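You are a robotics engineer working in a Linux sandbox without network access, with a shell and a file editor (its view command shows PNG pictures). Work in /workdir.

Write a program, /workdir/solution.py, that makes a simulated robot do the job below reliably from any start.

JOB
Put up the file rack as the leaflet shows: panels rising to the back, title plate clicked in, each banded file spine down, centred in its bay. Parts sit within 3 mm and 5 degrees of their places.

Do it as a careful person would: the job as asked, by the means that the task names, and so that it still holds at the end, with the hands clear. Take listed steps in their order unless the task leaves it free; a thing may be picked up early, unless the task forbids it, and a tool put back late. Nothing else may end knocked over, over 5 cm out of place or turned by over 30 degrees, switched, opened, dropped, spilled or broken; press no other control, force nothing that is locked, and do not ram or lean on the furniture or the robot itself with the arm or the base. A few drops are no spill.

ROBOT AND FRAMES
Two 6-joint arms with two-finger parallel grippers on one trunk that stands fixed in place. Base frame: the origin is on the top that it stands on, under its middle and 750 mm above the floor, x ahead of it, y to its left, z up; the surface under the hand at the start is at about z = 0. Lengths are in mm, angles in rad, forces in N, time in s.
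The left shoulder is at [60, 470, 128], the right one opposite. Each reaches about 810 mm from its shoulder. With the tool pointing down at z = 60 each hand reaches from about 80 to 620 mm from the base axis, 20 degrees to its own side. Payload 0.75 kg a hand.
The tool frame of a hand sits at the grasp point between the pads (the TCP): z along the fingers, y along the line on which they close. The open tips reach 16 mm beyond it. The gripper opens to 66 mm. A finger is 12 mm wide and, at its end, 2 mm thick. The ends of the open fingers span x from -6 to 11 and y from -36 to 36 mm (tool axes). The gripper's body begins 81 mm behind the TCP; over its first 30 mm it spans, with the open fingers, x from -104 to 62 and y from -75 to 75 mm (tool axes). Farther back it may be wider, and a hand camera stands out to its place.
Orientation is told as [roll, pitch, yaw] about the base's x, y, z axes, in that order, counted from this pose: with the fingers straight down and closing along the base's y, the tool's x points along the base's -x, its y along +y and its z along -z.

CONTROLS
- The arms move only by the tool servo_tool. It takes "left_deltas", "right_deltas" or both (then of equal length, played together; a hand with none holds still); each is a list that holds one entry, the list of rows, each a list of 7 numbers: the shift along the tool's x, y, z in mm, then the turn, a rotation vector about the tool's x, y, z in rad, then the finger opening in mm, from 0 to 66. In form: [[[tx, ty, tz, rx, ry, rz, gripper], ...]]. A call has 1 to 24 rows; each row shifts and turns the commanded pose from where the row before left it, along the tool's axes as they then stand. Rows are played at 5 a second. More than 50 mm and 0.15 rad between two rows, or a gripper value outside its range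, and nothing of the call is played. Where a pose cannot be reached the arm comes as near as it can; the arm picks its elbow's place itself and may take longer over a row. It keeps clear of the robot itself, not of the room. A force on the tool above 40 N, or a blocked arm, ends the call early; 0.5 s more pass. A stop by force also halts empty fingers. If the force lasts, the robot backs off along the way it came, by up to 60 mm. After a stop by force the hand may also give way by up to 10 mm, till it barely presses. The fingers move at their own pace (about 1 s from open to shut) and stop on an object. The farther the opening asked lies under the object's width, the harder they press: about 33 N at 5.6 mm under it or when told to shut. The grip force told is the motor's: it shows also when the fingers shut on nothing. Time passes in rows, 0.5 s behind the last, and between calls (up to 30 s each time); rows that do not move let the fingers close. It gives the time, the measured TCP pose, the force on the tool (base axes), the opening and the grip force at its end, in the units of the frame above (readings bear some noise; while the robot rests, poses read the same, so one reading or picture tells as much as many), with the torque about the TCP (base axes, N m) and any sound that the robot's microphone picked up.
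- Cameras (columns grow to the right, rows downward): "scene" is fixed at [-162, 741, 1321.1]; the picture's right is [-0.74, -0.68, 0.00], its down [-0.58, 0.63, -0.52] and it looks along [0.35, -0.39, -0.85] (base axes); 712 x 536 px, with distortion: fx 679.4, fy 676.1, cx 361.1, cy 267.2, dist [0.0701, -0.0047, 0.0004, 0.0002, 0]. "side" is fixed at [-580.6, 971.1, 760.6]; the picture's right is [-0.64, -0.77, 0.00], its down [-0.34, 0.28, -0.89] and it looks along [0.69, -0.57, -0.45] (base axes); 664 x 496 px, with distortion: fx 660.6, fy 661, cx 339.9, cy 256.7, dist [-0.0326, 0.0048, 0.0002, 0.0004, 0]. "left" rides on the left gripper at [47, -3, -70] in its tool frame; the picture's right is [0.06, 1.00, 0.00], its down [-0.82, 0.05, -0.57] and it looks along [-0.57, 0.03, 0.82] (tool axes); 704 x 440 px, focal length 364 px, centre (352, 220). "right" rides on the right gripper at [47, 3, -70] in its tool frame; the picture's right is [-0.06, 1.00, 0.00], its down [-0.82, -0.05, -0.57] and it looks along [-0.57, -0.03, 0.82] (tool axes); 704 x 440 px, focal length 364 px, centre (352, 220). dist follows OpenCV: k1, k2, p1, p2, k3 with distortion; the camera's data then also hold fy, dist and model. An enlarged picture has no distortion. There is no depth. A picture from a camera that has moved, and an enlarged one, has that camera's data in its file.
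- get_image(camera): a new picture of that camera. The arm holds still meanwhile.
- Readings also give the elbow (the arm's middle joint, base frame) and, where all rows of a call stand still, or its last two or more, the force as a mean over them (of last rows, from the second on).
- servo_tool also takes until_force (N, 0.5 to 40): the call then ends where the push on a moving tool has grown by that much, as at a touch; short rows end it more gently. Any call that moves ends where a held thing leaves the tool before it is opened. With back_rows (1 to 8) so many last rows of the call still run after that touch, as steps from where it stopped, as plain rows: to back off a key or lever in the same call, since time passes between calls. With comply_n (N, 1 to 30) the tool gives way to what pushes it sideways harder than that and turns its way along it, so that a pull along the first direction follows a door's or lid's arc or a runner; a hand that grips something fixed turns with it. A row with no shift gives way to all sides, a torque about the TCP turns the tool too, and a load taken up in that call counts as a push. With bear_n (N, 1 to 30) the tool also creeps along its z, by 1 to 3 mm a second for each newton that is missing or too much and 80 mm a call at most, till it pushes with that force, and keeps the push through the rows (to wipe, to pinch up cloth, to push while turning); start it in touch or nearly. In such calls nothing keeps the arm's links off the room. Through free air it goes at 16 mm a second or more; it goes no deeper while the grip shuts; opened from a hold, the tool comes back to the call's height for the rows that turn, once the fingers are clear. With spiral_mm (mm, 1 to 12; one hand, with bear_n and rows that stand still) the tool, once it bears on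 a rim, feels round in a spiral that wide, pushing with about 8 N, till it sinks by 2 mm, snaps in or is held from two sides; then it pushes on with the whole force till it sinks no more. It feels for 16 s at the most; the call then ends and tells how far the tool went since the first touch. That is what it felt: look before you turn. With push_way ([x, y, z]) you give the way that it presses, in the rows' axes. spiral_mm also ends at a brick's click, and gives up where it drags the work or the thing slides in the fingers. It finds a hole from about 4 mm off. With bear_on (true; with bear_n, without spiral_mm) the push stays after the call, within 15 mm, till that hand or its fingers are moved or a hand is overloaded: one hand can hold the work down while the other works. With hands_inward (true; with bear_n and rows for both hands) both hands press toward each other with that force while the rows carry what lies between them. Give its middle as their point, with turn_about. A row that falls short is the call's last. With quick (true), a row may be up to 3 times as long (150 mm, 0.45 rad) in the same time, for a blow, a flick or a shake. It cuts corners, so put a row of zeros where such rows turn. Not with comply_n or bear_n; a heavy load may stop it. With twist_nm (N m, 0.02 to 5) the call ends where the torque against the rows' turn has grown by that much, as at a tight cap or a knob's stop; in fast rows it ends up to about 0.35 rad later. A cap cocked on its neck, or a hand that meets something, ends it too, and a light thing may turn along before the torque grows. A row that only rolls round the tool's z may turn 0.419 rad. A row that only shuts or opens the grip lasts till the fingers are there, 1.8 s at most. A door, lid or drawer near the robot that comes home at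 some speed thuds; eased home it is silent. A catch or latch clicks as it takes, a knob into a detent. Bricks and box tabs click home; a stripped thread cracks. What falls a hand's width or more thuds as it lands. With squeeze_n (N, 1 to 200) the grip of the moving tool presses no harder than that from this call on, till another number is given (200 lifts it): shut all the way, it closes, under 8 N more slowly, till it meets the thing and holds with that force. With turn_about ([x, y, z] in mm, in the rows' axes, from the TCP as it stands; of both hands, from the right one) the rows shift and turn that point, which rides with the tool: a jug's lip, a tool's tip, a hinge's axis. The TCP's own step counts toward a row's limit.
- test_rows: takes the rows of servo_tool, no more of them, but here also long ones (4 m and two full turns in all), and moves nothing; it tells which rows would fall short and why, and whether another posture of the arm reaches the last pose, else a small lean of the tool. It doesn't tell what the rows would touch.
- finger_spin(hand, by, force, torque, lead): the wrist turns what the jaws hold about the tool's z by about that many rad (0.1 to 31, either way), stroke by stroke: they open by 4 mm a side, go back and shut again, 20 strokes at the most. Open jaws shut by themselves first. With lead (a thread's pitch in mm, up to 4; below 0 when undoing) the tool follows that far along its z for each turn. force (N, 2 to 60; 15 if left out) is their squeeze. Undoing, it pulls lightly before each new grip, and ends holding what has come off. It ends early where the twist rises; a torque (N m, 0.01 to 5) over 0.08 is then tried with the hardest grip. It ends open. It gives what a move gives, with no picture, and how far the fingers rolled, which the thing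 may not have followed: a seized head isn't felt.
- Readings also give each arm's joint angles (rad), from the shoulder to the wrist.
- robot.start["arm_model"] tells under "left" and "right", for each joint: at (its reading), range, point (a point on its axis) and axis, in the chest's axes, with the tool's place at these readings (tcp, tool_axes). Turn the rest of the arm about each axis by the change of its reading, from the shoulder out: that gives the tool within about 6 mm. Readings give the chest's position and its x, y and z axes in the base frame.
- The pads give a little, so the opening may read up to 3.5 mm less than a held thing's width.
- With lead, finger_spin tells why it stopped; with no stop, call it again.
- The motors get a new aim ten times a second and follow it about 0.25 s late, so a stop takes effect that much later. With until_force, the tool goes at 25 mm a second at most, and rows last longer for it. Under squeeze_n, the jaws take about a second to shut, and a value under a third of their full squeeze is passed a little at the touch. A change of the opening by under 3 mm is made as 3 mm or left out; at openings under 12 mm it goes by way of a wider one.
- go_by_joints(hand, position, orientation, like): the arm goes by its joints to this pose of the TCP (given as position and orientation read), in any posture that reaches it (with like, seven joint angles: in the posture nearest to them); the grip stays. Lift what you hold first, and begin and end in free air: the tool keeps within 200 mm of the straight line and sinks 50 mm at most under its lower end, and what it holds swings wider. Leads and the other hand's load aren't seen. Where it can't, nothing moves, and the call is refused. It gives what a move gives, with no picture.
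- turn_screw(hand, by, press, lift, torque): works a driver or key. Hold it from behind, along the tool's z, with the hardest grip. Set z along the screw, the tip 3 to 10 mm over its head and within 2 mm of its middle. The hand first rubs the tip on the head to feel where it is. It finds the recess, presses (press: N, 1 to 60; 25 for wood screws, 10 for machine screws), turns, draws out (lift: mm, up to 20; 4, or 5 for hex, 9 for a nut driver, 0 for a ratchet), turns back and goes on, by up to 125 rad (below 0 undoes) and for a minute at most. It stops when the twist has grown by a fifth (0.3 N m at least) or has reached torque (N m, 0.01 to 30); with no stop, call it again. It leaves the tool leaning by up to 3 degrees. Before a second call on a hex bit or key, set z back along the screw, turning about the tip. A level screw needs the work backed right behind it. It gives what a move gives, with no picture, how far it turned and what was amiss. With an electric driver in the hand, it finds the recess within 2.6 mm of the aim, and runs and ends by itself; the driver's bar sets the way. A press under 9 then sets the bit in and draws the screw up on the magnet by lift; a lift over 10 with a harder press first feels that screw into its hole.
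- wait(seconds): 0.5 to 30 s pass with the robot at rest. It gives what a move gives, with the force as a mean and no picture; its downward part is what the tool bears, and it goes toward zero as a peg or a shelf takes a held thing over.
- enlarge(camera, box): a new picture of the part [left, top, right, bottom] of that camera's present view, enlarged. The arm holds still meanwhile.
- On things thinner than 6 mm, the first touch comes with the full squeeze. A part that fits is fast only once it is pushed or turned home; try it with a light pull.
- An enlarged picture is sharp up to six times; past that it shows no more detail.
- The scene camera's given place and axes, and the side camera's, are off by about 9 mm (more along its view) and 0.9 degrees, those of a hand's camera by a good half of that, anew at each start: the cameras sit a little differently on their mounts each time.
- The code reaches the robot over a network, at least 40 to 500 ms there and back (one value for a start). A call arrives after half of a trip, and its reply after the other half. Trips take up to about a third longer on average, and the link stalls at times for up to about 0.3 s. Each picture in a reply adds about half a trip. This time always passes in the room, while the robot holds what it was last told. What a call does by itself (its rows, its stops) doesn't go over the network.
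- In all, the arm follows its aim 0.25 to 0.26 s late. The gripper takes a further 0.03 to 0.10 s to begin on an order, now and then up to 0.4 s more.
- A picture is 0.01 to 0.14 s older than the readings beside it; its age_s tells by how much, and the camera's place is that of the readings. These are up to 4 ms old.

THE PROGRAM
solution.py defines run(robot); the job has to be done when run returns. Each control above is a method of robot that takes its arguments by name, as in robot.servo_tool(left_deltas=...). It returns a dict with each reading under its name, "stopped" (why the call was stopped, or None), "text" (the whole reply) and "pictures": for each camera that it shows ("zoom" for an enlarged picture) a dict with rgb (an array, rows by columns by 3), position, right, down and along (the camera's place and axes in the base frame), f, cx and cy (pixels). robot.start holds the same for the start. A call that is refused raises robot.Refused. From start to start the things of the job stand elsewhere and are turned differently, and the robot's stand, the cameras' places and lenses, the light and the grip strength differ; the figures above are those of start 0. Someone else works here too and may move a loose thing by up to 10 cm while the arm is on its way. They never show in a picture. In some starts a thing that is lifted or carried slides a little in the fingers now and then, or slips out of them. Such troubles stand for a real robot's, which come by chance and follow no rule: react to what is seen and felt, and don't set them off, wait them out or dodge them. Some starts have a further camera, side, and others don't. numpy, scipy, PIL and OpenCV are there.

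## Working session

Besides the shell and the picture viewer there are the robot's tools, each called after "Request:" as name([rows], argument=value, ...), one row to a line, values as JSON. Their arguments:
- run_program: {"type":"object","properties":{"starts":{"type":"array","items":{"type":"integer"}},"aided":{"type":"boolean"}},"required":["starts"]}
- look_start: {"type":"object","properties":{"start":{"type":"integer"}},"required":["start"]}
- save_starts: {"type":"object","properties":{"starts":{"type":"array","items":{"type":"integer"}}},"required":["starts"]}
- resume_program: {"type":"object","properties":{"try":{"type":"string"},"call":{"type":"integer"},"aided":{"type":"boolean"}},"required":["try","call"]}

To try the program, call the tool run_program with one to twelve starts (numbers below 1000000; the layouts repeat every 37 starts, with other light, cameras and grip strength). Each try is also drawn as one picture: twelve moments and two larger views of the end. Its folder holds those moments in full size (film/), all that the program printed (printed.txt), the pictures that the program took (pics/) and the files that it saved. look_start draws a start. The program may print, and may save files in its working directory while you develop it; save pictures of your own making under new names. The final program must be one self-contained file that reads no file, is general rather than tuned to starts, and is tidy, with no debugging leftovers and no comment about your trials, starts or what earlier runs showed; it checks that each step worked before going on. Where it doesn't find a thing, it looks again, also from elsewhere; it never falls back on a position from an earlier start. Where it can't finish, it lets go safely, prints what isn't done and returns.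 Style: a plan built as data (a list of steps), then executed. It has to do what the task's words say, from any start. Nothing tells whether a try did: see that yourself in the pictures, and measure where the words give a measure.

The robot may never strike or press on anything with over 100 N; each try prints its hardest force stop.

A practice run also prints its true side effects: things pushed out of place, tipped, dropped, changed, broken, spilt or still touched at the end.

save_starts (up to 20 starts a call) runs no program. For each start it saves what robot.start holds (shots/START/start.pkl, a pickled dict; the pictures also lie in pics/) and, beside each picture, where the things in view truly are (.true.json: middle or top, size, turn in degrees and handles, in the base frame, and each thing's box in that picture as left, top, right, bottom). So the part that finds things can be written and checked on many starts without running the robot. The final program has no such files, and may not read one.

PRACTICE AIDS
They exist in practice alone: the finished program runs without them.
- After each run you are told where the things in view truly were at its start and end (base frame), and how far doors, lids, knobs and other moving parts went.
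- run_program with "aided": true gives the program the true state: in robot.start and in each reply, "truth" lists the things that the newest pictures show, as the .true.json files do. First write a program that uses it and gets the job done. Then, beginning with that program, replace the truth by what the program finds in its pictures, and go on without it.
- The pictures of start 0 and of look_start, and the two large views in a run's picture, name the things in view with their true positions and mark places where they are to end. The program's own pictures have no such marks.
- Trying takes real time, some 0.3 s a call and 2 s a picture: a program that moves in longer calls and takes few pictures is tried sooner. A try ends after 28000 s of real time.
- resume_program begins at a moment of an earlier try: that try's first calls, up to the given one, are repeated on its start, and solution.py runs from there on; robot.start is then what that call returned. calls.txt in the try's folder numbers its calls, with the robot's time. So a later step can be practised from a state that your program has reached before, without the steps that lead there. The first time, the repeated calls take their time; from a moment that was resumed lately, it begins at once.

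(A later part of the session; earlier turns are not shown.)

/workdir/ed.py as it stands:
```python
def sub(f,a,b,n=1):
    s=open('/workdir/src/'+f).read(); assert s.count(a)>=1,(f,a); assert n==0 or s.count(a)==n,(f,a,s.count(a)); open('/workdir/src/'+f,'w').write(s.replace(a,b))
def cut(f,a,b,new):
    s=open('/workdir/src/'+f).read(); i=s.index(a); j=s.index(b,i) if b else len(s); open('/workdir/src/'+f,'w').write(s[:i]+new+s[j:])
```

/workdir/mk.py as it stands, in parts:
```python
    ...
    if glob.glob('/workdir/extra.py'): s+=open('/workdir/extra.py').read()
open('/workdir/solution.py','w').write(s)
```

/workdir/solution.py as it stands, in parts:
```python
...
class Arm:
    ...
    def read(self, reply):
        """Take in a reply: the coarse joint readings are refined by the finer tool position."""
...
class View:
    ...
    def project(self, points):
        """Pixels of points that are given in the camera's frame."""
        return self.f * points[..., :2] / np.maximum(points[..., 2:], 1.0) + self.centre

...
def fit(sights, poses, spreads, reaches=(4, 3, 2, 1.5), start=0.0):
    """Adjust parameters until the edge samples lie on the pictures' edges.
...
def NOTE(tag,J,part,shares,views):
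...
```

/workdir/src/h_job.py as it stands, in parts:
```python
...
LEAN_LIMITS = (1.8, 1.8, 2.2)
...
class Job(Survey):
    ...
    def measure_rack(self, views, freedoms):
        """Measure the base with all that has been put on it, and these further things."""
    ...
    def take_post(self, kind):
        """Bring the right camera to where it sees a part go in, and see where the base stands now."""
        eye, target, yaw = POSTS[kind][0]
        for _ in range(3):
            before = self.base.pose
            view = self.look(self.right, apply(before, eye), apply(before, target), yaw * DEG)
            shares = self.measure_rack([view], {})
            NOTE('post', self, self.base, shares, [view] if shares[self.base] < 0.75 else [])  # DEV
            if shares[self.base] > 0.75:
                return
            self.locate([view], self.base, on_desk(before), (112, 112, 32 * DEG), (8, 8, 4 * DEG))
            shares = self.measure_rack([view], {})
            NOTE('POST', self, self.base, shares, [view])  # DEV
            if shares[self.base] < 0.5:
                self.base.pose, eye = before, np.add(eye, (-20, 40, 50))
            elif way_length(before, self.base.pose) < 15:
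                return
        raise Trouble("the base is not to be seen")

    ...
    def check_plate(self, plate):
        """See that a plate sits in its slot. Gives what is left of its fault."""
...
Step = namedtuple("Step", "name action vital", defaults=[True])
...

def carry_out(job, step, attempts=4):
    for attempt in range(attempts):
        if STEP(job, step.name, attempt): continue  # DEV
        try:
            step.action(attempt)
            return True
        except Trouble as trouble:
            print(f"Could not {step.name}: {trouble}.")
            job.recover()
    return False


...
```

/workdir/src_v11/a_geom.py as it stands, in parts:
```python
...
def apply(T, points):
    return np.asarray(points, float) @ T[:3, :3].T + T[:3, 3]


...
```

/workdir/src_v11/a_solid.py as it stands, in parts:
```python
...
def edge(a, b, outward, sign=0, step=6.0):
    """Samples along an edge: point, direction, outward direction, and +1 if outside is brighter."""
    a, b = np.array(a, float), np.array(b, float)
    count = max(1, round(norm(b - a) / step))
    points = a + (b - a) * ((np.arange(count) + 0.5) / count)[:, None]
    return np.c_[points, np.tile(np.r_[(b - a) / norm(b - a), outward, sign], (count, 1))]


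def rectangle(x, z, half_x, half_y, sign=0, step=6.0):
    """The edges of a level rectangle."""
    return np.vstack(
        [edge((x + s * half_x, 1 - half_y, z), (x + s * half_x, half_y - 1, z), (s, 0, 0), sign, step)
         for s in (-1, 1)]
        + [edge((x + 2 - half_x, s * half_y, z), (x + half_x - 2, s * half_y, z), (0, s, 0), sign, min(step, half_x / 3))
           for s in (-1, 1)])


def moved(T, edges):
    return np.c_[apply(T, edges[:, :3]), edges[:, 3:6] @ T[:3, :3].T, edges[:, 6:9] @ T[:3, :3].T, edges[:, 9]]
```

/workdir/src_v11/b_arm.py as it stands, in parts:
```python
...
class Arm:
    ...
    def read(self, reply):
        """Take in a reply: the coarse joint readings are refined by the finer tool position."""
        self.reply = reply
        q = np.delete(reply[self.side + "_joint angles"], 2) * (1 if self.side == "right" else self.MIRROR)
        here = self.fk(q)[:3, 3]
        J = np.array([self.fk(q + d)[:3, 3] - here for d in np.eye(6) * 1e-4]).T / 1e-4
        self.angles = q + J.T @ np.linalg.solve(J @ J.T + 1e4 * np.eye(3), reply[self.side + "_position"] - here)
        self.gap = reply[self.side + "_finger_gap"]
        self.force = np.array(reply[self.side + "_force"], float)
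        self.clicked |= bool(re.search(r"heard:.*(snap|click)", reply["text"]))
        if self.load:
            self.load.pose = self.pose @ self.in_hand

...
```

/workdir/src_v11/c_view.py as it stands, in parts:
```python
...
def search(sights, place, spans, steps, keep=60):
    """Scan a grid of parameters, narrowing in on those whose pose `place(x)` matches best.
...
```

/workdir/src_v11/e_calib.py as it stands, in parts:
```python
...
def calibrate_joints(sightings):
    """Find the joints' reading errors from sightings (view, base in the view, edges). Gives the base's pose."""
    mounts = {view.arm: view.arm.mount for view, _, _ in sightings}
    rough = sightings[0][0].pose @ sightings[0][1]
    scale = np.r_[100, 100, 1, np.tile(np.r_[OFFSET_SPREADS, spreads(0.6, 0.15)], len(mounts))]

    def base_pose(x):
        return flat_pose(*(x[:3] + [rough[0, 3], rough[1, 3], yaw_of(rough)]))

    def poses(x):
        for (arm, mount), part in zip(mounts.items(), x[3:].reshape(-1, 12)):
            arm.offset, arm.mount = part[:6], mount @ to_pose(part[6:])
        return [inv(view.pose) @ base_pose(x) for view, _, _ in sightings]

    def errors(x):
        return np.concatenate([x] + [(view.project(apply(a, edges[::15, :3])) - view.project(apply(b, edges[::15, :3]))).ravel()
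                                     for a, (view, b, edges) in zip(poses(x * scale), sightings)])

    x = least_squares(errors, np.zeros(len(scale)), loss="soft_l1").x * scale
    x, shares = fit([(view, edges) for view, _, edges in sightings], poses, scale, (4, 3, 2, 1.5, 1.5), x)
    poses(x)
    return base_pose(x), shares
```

View /workdir/runs/052_start260/film.png

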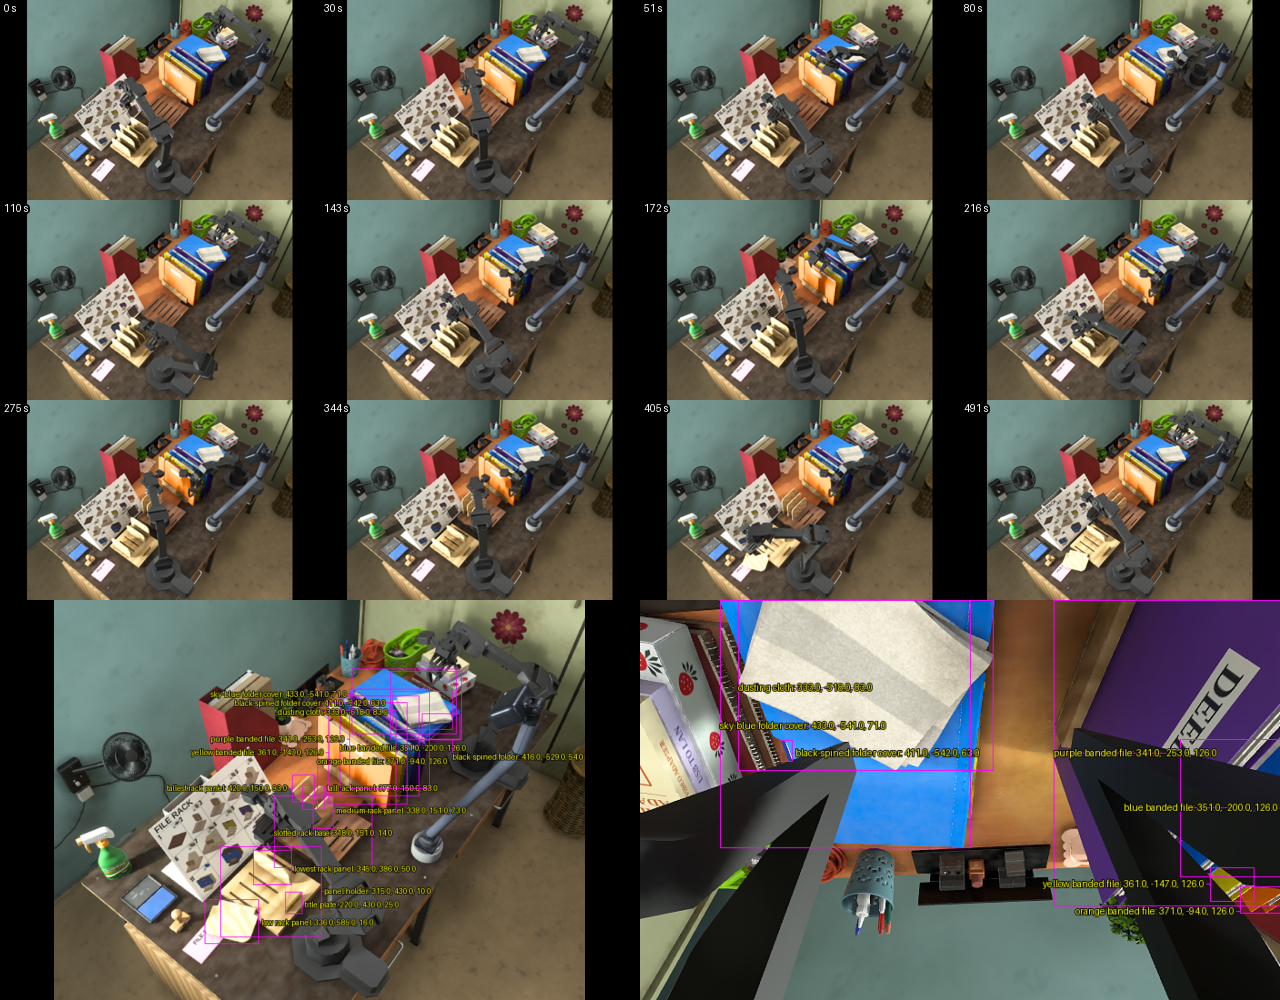

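```bash
cd /workdir && awk '/== straighten/,/== fetch the yellow/' runs/052_start259/dev.txt | cut -c1-130; sed -n 172,184p runs/052_start260/calls.txt | cut -c1-200; grep -l "left the tool" runs/*/dev.txt runs/*/printed.txt 2>/dev/null | cut -d/ -f2 | sort -u | tr '\n' ' '
```

```text
== straighten the panels 0 267 570.7 86
  post base sh 0.99/0.99 err [ 5.2 -3.2]
    tap [ 0.88 -0.16  3.29] [-4.   7.5 26.4]
  watch 170 mm sh 0.90/0.93 err [ 0.2 -0.7  0. ] t1 lean 10000 fault [0.47 2.24 0.01] [-1.67  0.06 -0.04]
  watch 150 mm sh 0.88/1.00 err [ 0.3 -0.5 -0.1] t0 lean 10000 fault [ 0.2   0.36 -0.11] [-0.08 -0.04  0.  ]
  watch 130 mm sh 0.90/1.00 err [ 0.   0.3 -0.1] t0 lean 10000 fault [ 0.29  0.03 -0.11] [-0.04  0.08 -0.06]
  over base sh 0.73/0.73 err [ 4.8 -4.7]
  watch 170 mm sh 0.89/0.94 err [ 0.2  0.2 -1.1] t1 lean 10000 fault [-0.61  2.23 -1.09] [-0.8   1.73 -0.05]
  watch 170 mm sh 0.90/0.96 err [ 0.5 -0.9 -0.7] t0 lean 00000 fault [0.41 0.59 0.27] [-0.45  0.22 -0.24]
  watch 170 mm sh 0.91/0.96 err [ 1.  -0.9 -0.3] t0 lean 00000 fault [ 0.49 -0.01  1.73] [-0.04  0.19 -0.35]
    tap [0.88 0.05 3.24] [-2.3  7.7 29.4]
  watch 170 mm sh 0.91/0.96 err [ 0.6 -0.6  0. ] t2 lean 20000 fault [0.35 2.62 0.02] [-2.03  0.02 -0.03]
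  watch 150 mm sh 0.90/0.98 err [ 0.3  0.5 -0.1] t0 lean 20000 fault [ 0.22  0.35 -0.07] [-0.07 -0.03  0.01]
  watch 130 mm sh 0.91/1.00 err [ 0.   0.3 -0.1] t0 lean 20000 fault [ 0.33  0.02 -0.1 ] [-0.03  0.09 -0.05]
  over base sh 0.70/0.70 err [ 4.5 -4.5]
  watch 170 mm sh 0.90/0.98 err [ 0.6 -0.8 -0.1] t0 lean 00000 fault [ 0.3   0.65 -0.06] [-0.68  0.05 -0.03]
  watch 170 mm sh 0.91/0.96 err [ 0.3 -0.3 -0.8] t1 lean 10000 fault [-0.   -0.63  0.17] [0.44 0.28 0.03]
  watch 170 mm sh 0.91/0.96 err [-0.4 -0.2  0.7] t1 lean 10000 fault [0.97 0.67 0.68] [-0.45  0.49 -0.22]
  watch 170 mm sh 0.90/0.94 err [ 0.8 -0.5 -0.8] t1 lean 10000 fault [ 0.58 -1.13  0.25] [ 0.67  0.32 -0.02]
    tap [ 1.6  -0.43  3.48] [-5.2 11.7 31.9]
  watch 170 mm sh 0.88/0.99 err [ 0.8 -0.3 -0.1] t3 lean 30000 fault [ 0.09 -3.18 -0.05] [2.37 0.03 0.  ]
  watch 150 mm sh 0.89/0.99 err [ 0.3  0.5 -0. ] t0 lean 30000 fault [ 0.23  0.36 -0.05] [-0.03  0.    0.04]
  watch 130 mm sh 0.91/1.00 err [ 0.   0.3 -0.1] t0 lean 30000 fault [ 0.36  0.03 -0.14] [-0.05  0.08 -0.06]
  over base sh 0.83/0.83 err [ 4.8 -4.3]
  watch 170 mm sh 0.92/0.96 err [-0.2 -0.5  0.2] t2 lean 20000 fault [ 0.22 -2.13  0.16] [ 1.45  0.07 -0.03]
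  watch 170 mm sh 0.90/0.96 err [-0.2 -0.   0.6] t0 lean 00000 fault [-0.1  -0.14  1.6 ] [ 0.    0.09 -0.28]
    tap [ 0.89 -0.57  3.42] [-3.2  7.3 22.3]
  watch 170 mm sh 0.91/0.97 err [ 0.1 -0.5 -0.1] t0 lean 00000 fault [ 0.35  0.18 -0.14] [-0.2   0.05 -0.16]
  watch 150 mm sh 0.91/0.99 err [ 0.3  0.7 -0.1] t0 lean 00000 fault [ 0.13  0.35 -0.08] [-0.05 -0.05  0.02]
  watch 130 mm sh 0.90/0.99 err [ 0.   0.3 -0.1] t0 lean 00000 fault [ 0.34  0.03 -0.14] [-0.05  0.09 -0.05]
== fetch the yellow file 0 469 1011.2 192
172 343.6 s servo_tool
173 348.9 s servo_tool
174 348.9 s get_image
175 350.9 s servo_tool
176 352.9 s servo_tool
177 354.1 s servo_tool
178 355.2 s servo_tool
179 356.6 s servo_tool
180 358.8 s servo_tool
181 361.2 s servo_tool
182 362.2 s servo_tool
183 363.4 s servo_tool
184 365.5 s servo_tool
024_start55 024_start63 026_start63 028_start57 029_start55 030_start228 031_start231 036_start237 036_start242 036_start243 052_start253 052_start260 
```

```bash
cd /workdir && for r in 024_start55 024_start63 028_start57 030_start228 031_start231 036_start237 036_start242 036_start243 052_start253 052_start260; do f=runs/$r/dev.txt; [ -f $f ] || f=runs/$r/printed.txt; echo "## $r: $(tail -n 2 $f | cut -c1-60 | tr '\n' ' ')"; awk '/^==/{s=$0} /#.*left the tool/{print s; print substr($0,1,90); getline; getline; print substr($0,1,100); getline; print substr($0,1,100)}' $f; done; ls runs | grep -c start
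```

```text
## 024_start55: Could not put in the 90 mm panel: the 90 mm panel is not bet Not done: put in the 90 mm panel; put in the title plate; cl 
== put in the 90 mm panel 0 194 377.7 28
   #202 ['stopped in row 7 (left hand): the held thing left the tool; the commanded pose i
== put in the 90 mm panel 1 206 401.1 29
  panels (0,) [0.75 0.56]
## 024_start63:    #341 ["stopped in row 6 (right hand): the force on the to Not done: fetch the yellow file; put in the yellow file; fet 
== fetch the yellow file 0 271 484.8 35
   #285 ['stopped in row 7 (right hand): the held thing left the tool; the commanded pose 
== fetch the yellow file 1 289 517.1 36
  files [0.08 0.06 0.01 0.05] [0.   0.69 0.79 0.75 0.84]
## 028_start57: == clear the hands 0 577 1055.1 114 The rack is put up. 
== put in the yellow file 0 284 532.0 57
   #295 ['stopped in row 7 (left hand): the held thing left the tool; the commanded pose i
== put in the yellow file 1 299 558.1 59
  desk yellow sh 0.00/0.90 err [ 0.8 -2.2 -0.5] t0
## 030_start228: == clear the hands 0 654 1544.9 178 The rack is put up. 
== put in the 170 mm panel 0 73 176.7 22
   #82 ['stopped in row 6 (left hand): the held thing left the tool; the commanded pose is
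== put in the 170 mm panel 1 86 202.7 22
  found 170 mm sh 0.00/0.98 err [1.6 0.4 0.8] t6
== put in the purple file 0 424 1004.5 102
   #433 ['stopped in row 6 (left hand): the held thing left the tool; the commanded pose i
== put in the purple file 1 437 1032.0 103
  desk purple sh 0.00/0.89 err [ 2.   0.1 -0.5] t0
## 031_start231:    #639 ['head pan, tilt: [-0.063, 0.894]'] The rack is put up. 
== put in the orange file 0 477 986.3 129
   #485 ['head pan, tilt: [-0.063, 0.894]', 'stopped in row 6 (left hand): the held thing 
   #486 ['head pan, tilt: [-0.063, 0.894]']
   #487 ['head pan, tilt: [-0.063, 0.894]']
== fetch the blue file 0 559 1144.8 161
   #569 ['head pan, tilt: [-0.063, 0.894]', 'stopped in row 8 (right hand): the held thing
   #570 ['head pan, tilt: [-0.063, 0.894]']
   #571 ['head pan, tilt: [-0.063, 0.894]']
## 036_start237: == clear the hands 0 581 1157.6 204 The rack is put up. 
== fetch the yellow file 0 309 578.5 92
   #322 ['heard: thud', 'stopped in row 15 (right hand): the held thing left the tool; the
== fetch the yellow file 1 326 627.1 101
  desk yellow sh 0.00/0.82 err [ 1.3  0.5 -0.5] t0
## 036_start242: == clear the hands 0 699 1421.6 259 The rack is put up. 
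== put in the 170 mm panel 0 70 149.8 32
   #78 ['stopped in row 6 (left hand): the held thing left the tool; the commanded pose is
== put in the 170 mm panel 1 82 169.2 33
  found 170 mm sh 0.00/0.96 err [-1.3  0.4  0.2] t6
## 036_start243: == clear the hands 0 594 1237.1 211 The rack is put up. 
== put in the purple file 0 370 769.8 116
   #379 ['stopped in row 5 (left hand): the held thing left the tool; the commanded pose i
== put in the purple file 1 383 793.5 119
  desk purple sh 0.00/0.89 err [-0.6 -0.2 -0.5] t0
## 052_start253: == clear the hands 0 738 1645.2 283 The rack is put up. 
== fetch the purple file 0 492 1074.6 185
   #506 ['heard: thud', 'stopped in row 10 (right hand): the held thing left the tool; the
== fetch the purple file 1 510 1130.8 193
  desk purple sh 0.00/0.86 err [ 1.2 -0.5 -0.5] t0
## 052_start260: Could not put in the 110 mm panel: the 110 mm panel is not t Not done: put in the 110 mm panel; put in the 90 mm panel; p 
== put in the 110 mm panel 0 171 340.4 52
   #181 ['stopped in row 7 (left hand): the held thing left the tool; the commanded pose i
== put in the 110 mm panel 1 185 366.5 53
  found 110 mm sh 0.00/0.47 err [ 35.2 -75.1  31.6] t98
135
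```

```bash
cd /workdir && grep -h "  hover" runs/0{31,36,47,52}_*/dev.txt | python -c "
import sys,re,numpy as np
R=[]
for l in sys.stdin:
    m=re.search(r'hover \[(.*?)\] (\S+).* sh [\d.]+/([\d.]+) err \[(.*?)\] t(\d+)',l)
    if m: R.append((m[2],float(m[3]),m[4],m[1],m[5]))
for kind in (('yellow','purple','orange','blue'),('170','150','130','110','90'),('title',)):
    s=np.array([r[1] for r in R if r[0] in kind]); print(kind,len(s),np.percentile(s,[0,1,5,25,50]))
for r in sorted(R,key=lambda r:r[1])[:24]: print(r)
"; grep -h "Could not" runs/0{31,36,47,52}_*/dev.txt | cut -c1-110 | sed 's/yellow\|purple\|orange\|blue/X/g; s/[0-9]\+/N/g' | sort | uniq -c | sort -rn
```

```text
('yellow', 'purple', 'orange', 'blue') 243 [0.49   0.6584 0.75   0.85   0.91  ]
('170', '150', '130', '110', '90') 160 [0.72   0.8518 0.9195 0.97   1.    ]
('title',) 31 [0.77  0.773 0.785 0.9   0.94 ]
('blue', 0.49, '215.8  44.3  72.3', '0.49', '56')
('blue', 0.62, '47.5  3.1 44.2', '0.62', '55')
('yellow', 0.65, '69.2 -0.5 13.6', '0.65 0.98', '31')
('blue', 0.67, '-0.1  4.7 -0.7', '0.67', '0')
('blue', 0.69, ' 1.4 -4.4 -0.6', '0.69', '0')
('purple', 0.71, ' 3.7  1.  -1.9', '0.71 0.76 1.  ', '0')
('purple', 0.71, ' 0.6 -2.3 -1.2', '0.71 0.89', '0')
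('purple', 0.71, '-4.5 -3.2 -1. ', '0.71 0.82', '0')
('150', 0.72, '-6.5  0.9  0.6', '0.72', '0')
('purple', 0.72, ' 2.9 -1.9 -1.9', '0.72 0.57', '0')
('blue', 0.72, '-5.  -4.9  0.8', '0.72', '0')
('blue', 0.73, '195.1  39.8  73.3', '0.73', '56')
('blue', 0.73, '-2.8 -2.1 -0.7', '0.73', '0')
('blue', 0.75, ' 1.9 -6.1  0.9', '0.75', '0')
('purple', 0.75, ' 1.2 -3.1 -2.7', '0.75 0.73', '0')
('purple', 0.76, ' 1.3  1.9 -1.5', '0.76', '0')
('blue', 0.76, '-0.5  2.1  2.2', '0.76', '0')
('orange', 0.76, ' 1.1 -2.6  1.5', '0.76 0.59', '0')
('orange', 0.77, '-1.9 -3.6 -0.4', '0.77 0.91', '0')
('purple', 0.77, '-12.8   2.5  -1.4', '0.77', '0')
('blue', 0.77, ' 1.8 -1.9  0.1', '0.77', '0')
('orange', 0.77, ' 1.5 -1.6  2.6', '0.77 0.68', '0')
('title', 0.77, '1.8 0.6 0.3', '0.77', '0')
('blue', 0.78, ' 4.2 -2.4 -0.2', '0.78', '0')
      5 Could not put in the X file: the X file is not where it was.
      4 Could not straighten the panels: the left arm was stopped: stopped in row N (left hand): the force on the tool
      4 Could not put in the title plate: the left arm was stopped: stopped in row N (left hand): the force on the too
      3 Could not put in the X file: the X file is not to be found.
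      3 Could not put in the N mm panel: the N mm panel is not to be found.
      2 Could not put in the X file: the left arm was stopped: stopped in row N (left hand): the held thing left 
      2 Could not put in the X file: the X file is not between the fingers.
      2 Could not put in the N mm panel: the left arm was stopped: stopped in row N (left hand): the held thing left
      2 Could not make room for the files: the base is not where it was.
      2 Could not fetch the X file: the right arm was stopped: stopped in row N (right hand): the held thing lef
      1 Could not straighten the panels: the N mm panel does not sit in its slot.
      1 Could not put in the X file: the X file does not stand in the middle of its bay.
      1 Could not put in the N mm panel: the N mm panel or the base is not where it should be.
      1 Could not fetch the X file: the right arm was stopped: stopped in row N (right hand): the held thing left t
      1 Could not fetch the X file: the right arm was stopped: no way there.
```

```bash
cd /workdir && cat > final.py <<'E'
"""final.py: build the clean solution.py"""
import glob,re
s=''.join(open(f).read() for f in sorted(glob.glob('/workdir/src/[a-w]*.py')))
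s=''.join(l for l in s.splitlines(True) if not l.rstrip().endswith('# DEV'))
s=re.sub(r'\n+(# -{20,} .*)\n',r'\n\n\n\1\n',s)
s=re.sub(r'\n{4,}','\n\n\n',s).strip('\n')+'\n'
open('/workdir/solution.py','w').write(s)
E
python final.py; wc solution.py; python -m pyflakes solution.py 2>&1 | head; python - <<'E'
import ast,collections
s=open('/workdir/solution.py').read(); t=ast.parse(s)
used=collections.Counter()
for n in ast.walk(t):
    if isinstance(n,ast.Name) and isinstance(n.ctx,ast.Load): used[n.id]+=1
    if isinstance(n,ast.Attribute) and isinstance(n.ctx,ast.Load): used[n.attr]+=1
for n in ast.walk(t):
    if isinstance(n,(ast.FunctionDef,ast.ClassDef)) and not used[n.name]: print('unused def',n.name)
    if isinstance(n,ast.alias) and not used[(n.asname or n.name)]: print('unused import',n.name)
    if isinstance(n,ast.Attribute) and isinstance(n.ctx,ast.Store) and not used[n.attr]: print('unused attr',n.attr)
for n in t.body:
    if isinstance(n,ast.Assign):
        for m in ast.walk(n):
            if isinstance(m,ast.Name) and isinstance(m.ctx,ast.Store) and not used[m.id]: print('unused const',m.id)
for f in ast.walk(t):
    if isinstance(f,ast.FunctionDef):
        L={m.id for m in ast.walk(f) if isinstance(m,ast.Name) and isinstance(m.ctx,ast.Load)}
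        S={m.id for m in ast.walk(f) if isinstance(m,ast.Name) and isinstance(m.ctx,ast.Store)}|{a.arg for a in f.args.args}
        if S-L-{'_','self'}: print('unused local',f.name,S-L)
for i,l in enumerate(s.split('\n')):
    if len(l)>120: print('long',i+1,len(l))
E
grep -n "print(\|NOTE\|DEV\|pickle\|open(" solution.py
```

```text
 1704 10772 85868 solution.py
python3.13: No module named pyflakes
unused def run
unused import minimize
unused import cdist
unused attr force
long 181 121
long 796 128
long 988 127
long 1524 122
long 1679 121
1688:            print(f"Could not {step.name}: {trouble}.")
1704:    print("Not done: " + "; ".join(step.name for step in undone) if undone else "The rack is put up.")
```

```bash
cd /workdir && for n in 181 796 988 1524 1679; do sed -n "$((n-1)),$((n+1))p" solution.py; echo ---; done; sed -n 1,20p solution.py
```

```text
         for s in (-1, 1)]
        + [edge((x + 2 - half_x, s * half_y, z), (x + half_x - 2, s * half_y, z), (0, s, 0), sign, min(step, half_x / 3))
           for s in (-1, 1)])
---
    def errors(x):
        return np.concatenate([x] + [(view.project(apply(a, edges[::15, :3])) - view.project(apply(b, edges[::15, :3]))).ravel()
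                                     for a, (view, b, edges) in zip(poses(x * scale), sightings)])
---
        scale = np.concatenate([*freedoms.values(), *[play * spreads(1.2, 0.3)] * len(stands)]) + 1e-6
        x, shares = fit([(view, edges) for view, _, edges in pairs], poses, scale, (6, 4, 3, 2, 1.5) if play else (6, 4, 3, 3))
        result = {}
---
            self.travel(self.left, self.base.pose @ tool_pose((20, 200, 300), -90 * DEG, -20 * DEG))
            leaning = [panel for panel, limit in zip(self.panels, LEAN_LIMITS) if abs(self.check_plate(panel)[1]) > limit]
            if not leaning:
---
                 Step(f"put in the {file.name}", partial(job.put_file, file))]
    return plan + [Step("see the files upright", job.check_files, vital=False), Step("clear the hands", job.clear_hands)]

---
import re
from collections import namedtuple
from contextlib import suppress
from copy import copy
from functools import lru_cache, partial
from itertools import islice, permutations, product
from math import dist

import cv2
import numpy as np
from numpy.linalg import norm
from scipy.ndimage import gaussian_filter1d
from scipy.optimize import least_squares, minimize
from scipy.spatial import ConvexHull
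from scipy.spatial.distance import cdist
from scipy.spatial.transform import Rotation

DEG = np.pi / 180
```

```bash
cd /workdir && python - <<'E'
from ed import *
sub('a_geom.py',"import re\n",'''"""Put up the file rack: five panels rising to the back, the title plate, and a file in each bay.

The hand cameras are calibrated on the rack's base; after that every thing is found by fitting its
edges to their pictures. The left hand sets the parts in while the right camera watches, and the
right hand brings it the files. `make_plan` lists the steps and `run` carries them out.
"""
import re
''')
sub('a_geom.py',"least_squares, minimize","least_squares")
sub('a_geom.py',"from scipy.spatial.distance import cdist\n","")
sub('b_arm.py','''reply[self.side + "_force"], float)\n''','''reply[self.side + "_force"], float)  # DEV\n''')
cut('a_solid.py','''    return np.vstack(
        [edge((x + s * half_x''','def moved','''    sides = [edge((x + s * half_x, 1 - half_y, z), (x + s * half_x, half_y - 1, z), (s, 0, 0), sign, step)
             for s in (-1, 1)]
    ends = [edge((x + 2 - half_x, s * half_y, z), (x + half_x - 2, s * half_y, z), (0, s, 0), sign,
                 min(step, half_x / 3)) for s in (-1, 1)]
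    return np.vstack(sides + ends)


''')
cut('e_calib.py','''        return np.concatenate([x] + [(view''','''
    x = least_squares''','''        misses = [view.project(apply(pose, edges[::15, :3])) - view.project(apply(seen, edges[::15, :3]))
                  for pose, (view, seen, edges) in zip(poses(x * scale), sightings)]
        return np.r_[x, np.vstack(misses).ravel()]
''')
sub('f_desk.py','''        x, shares = fit([(view, edges) for view, _, edges in pairs], poses, scale, (6, 4, 3, 2, 1.5) if play else (6, 4, 3, 3))
''','''        reaches = (6, 4, 3, 2, 1.5) if play else (6, 4, 3, 3)
        x, shares = fit([(view, edges) for view, _, edges in pairs], poses, scale, reaches)
''')
sub('h_job.py','''            leaning = [panel for panel, limit in zip(self.panels, LEAN_LIMITS) if abs(self.check_plate(panel)[1]) > limit]
''','''            leaning = [panel for panel, limit in zip(self.panels, LEAN_LIMITS)
                       if abs(self.check_plate(panel)[1]) > limit]
''')
sub('h_job.py','''    return plan + [Step("see the files upright", job.check_files, vital=False), Step("clear the hands", job.clear_hands)]
''','''    return plan + [Step("see the files upright", job.check_files, vital=False),
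                   Step("clear the hands", job.clear_hands)]
''')
sub('h_job.py','''            shares = self.measure_rack([view], {})
            NOTE('over', self, self.base, shares, [view])  # DEV
''','''            self.measure_rack([view], {})
            NOTE('over', self, self.base, {}, [view])  # DEV
''')
sub('h_job.py','''def carry_out(job, step, attempts=4):
''','''def carry_out(job, step, attempts=4):
    """Try a step until it works, getting the hands out of trouble after each failure."""
''')
sub('h_job.py',"        except Trouble as trouble:\n","        except (Trouble, job.robot.Refused) as trouble:\n")
E
python final.py && python -c "
import solution" && awk 'length>120' solution.py | wc -l; python mk.py; timeout 500 python dry.py 0 2>&1 | tail -3; python final.py; cp solution.py final_a.py
```

```text
0
0 ok ['fetch the yellow file:rx3', 'fetch the yellow file:rx3', 'fetch the yellow file:rx2', 'fetch the yellow file:rx2', 'fetch the yellow file:rx3'] (0, 10) cpu 68 rows 3340
```

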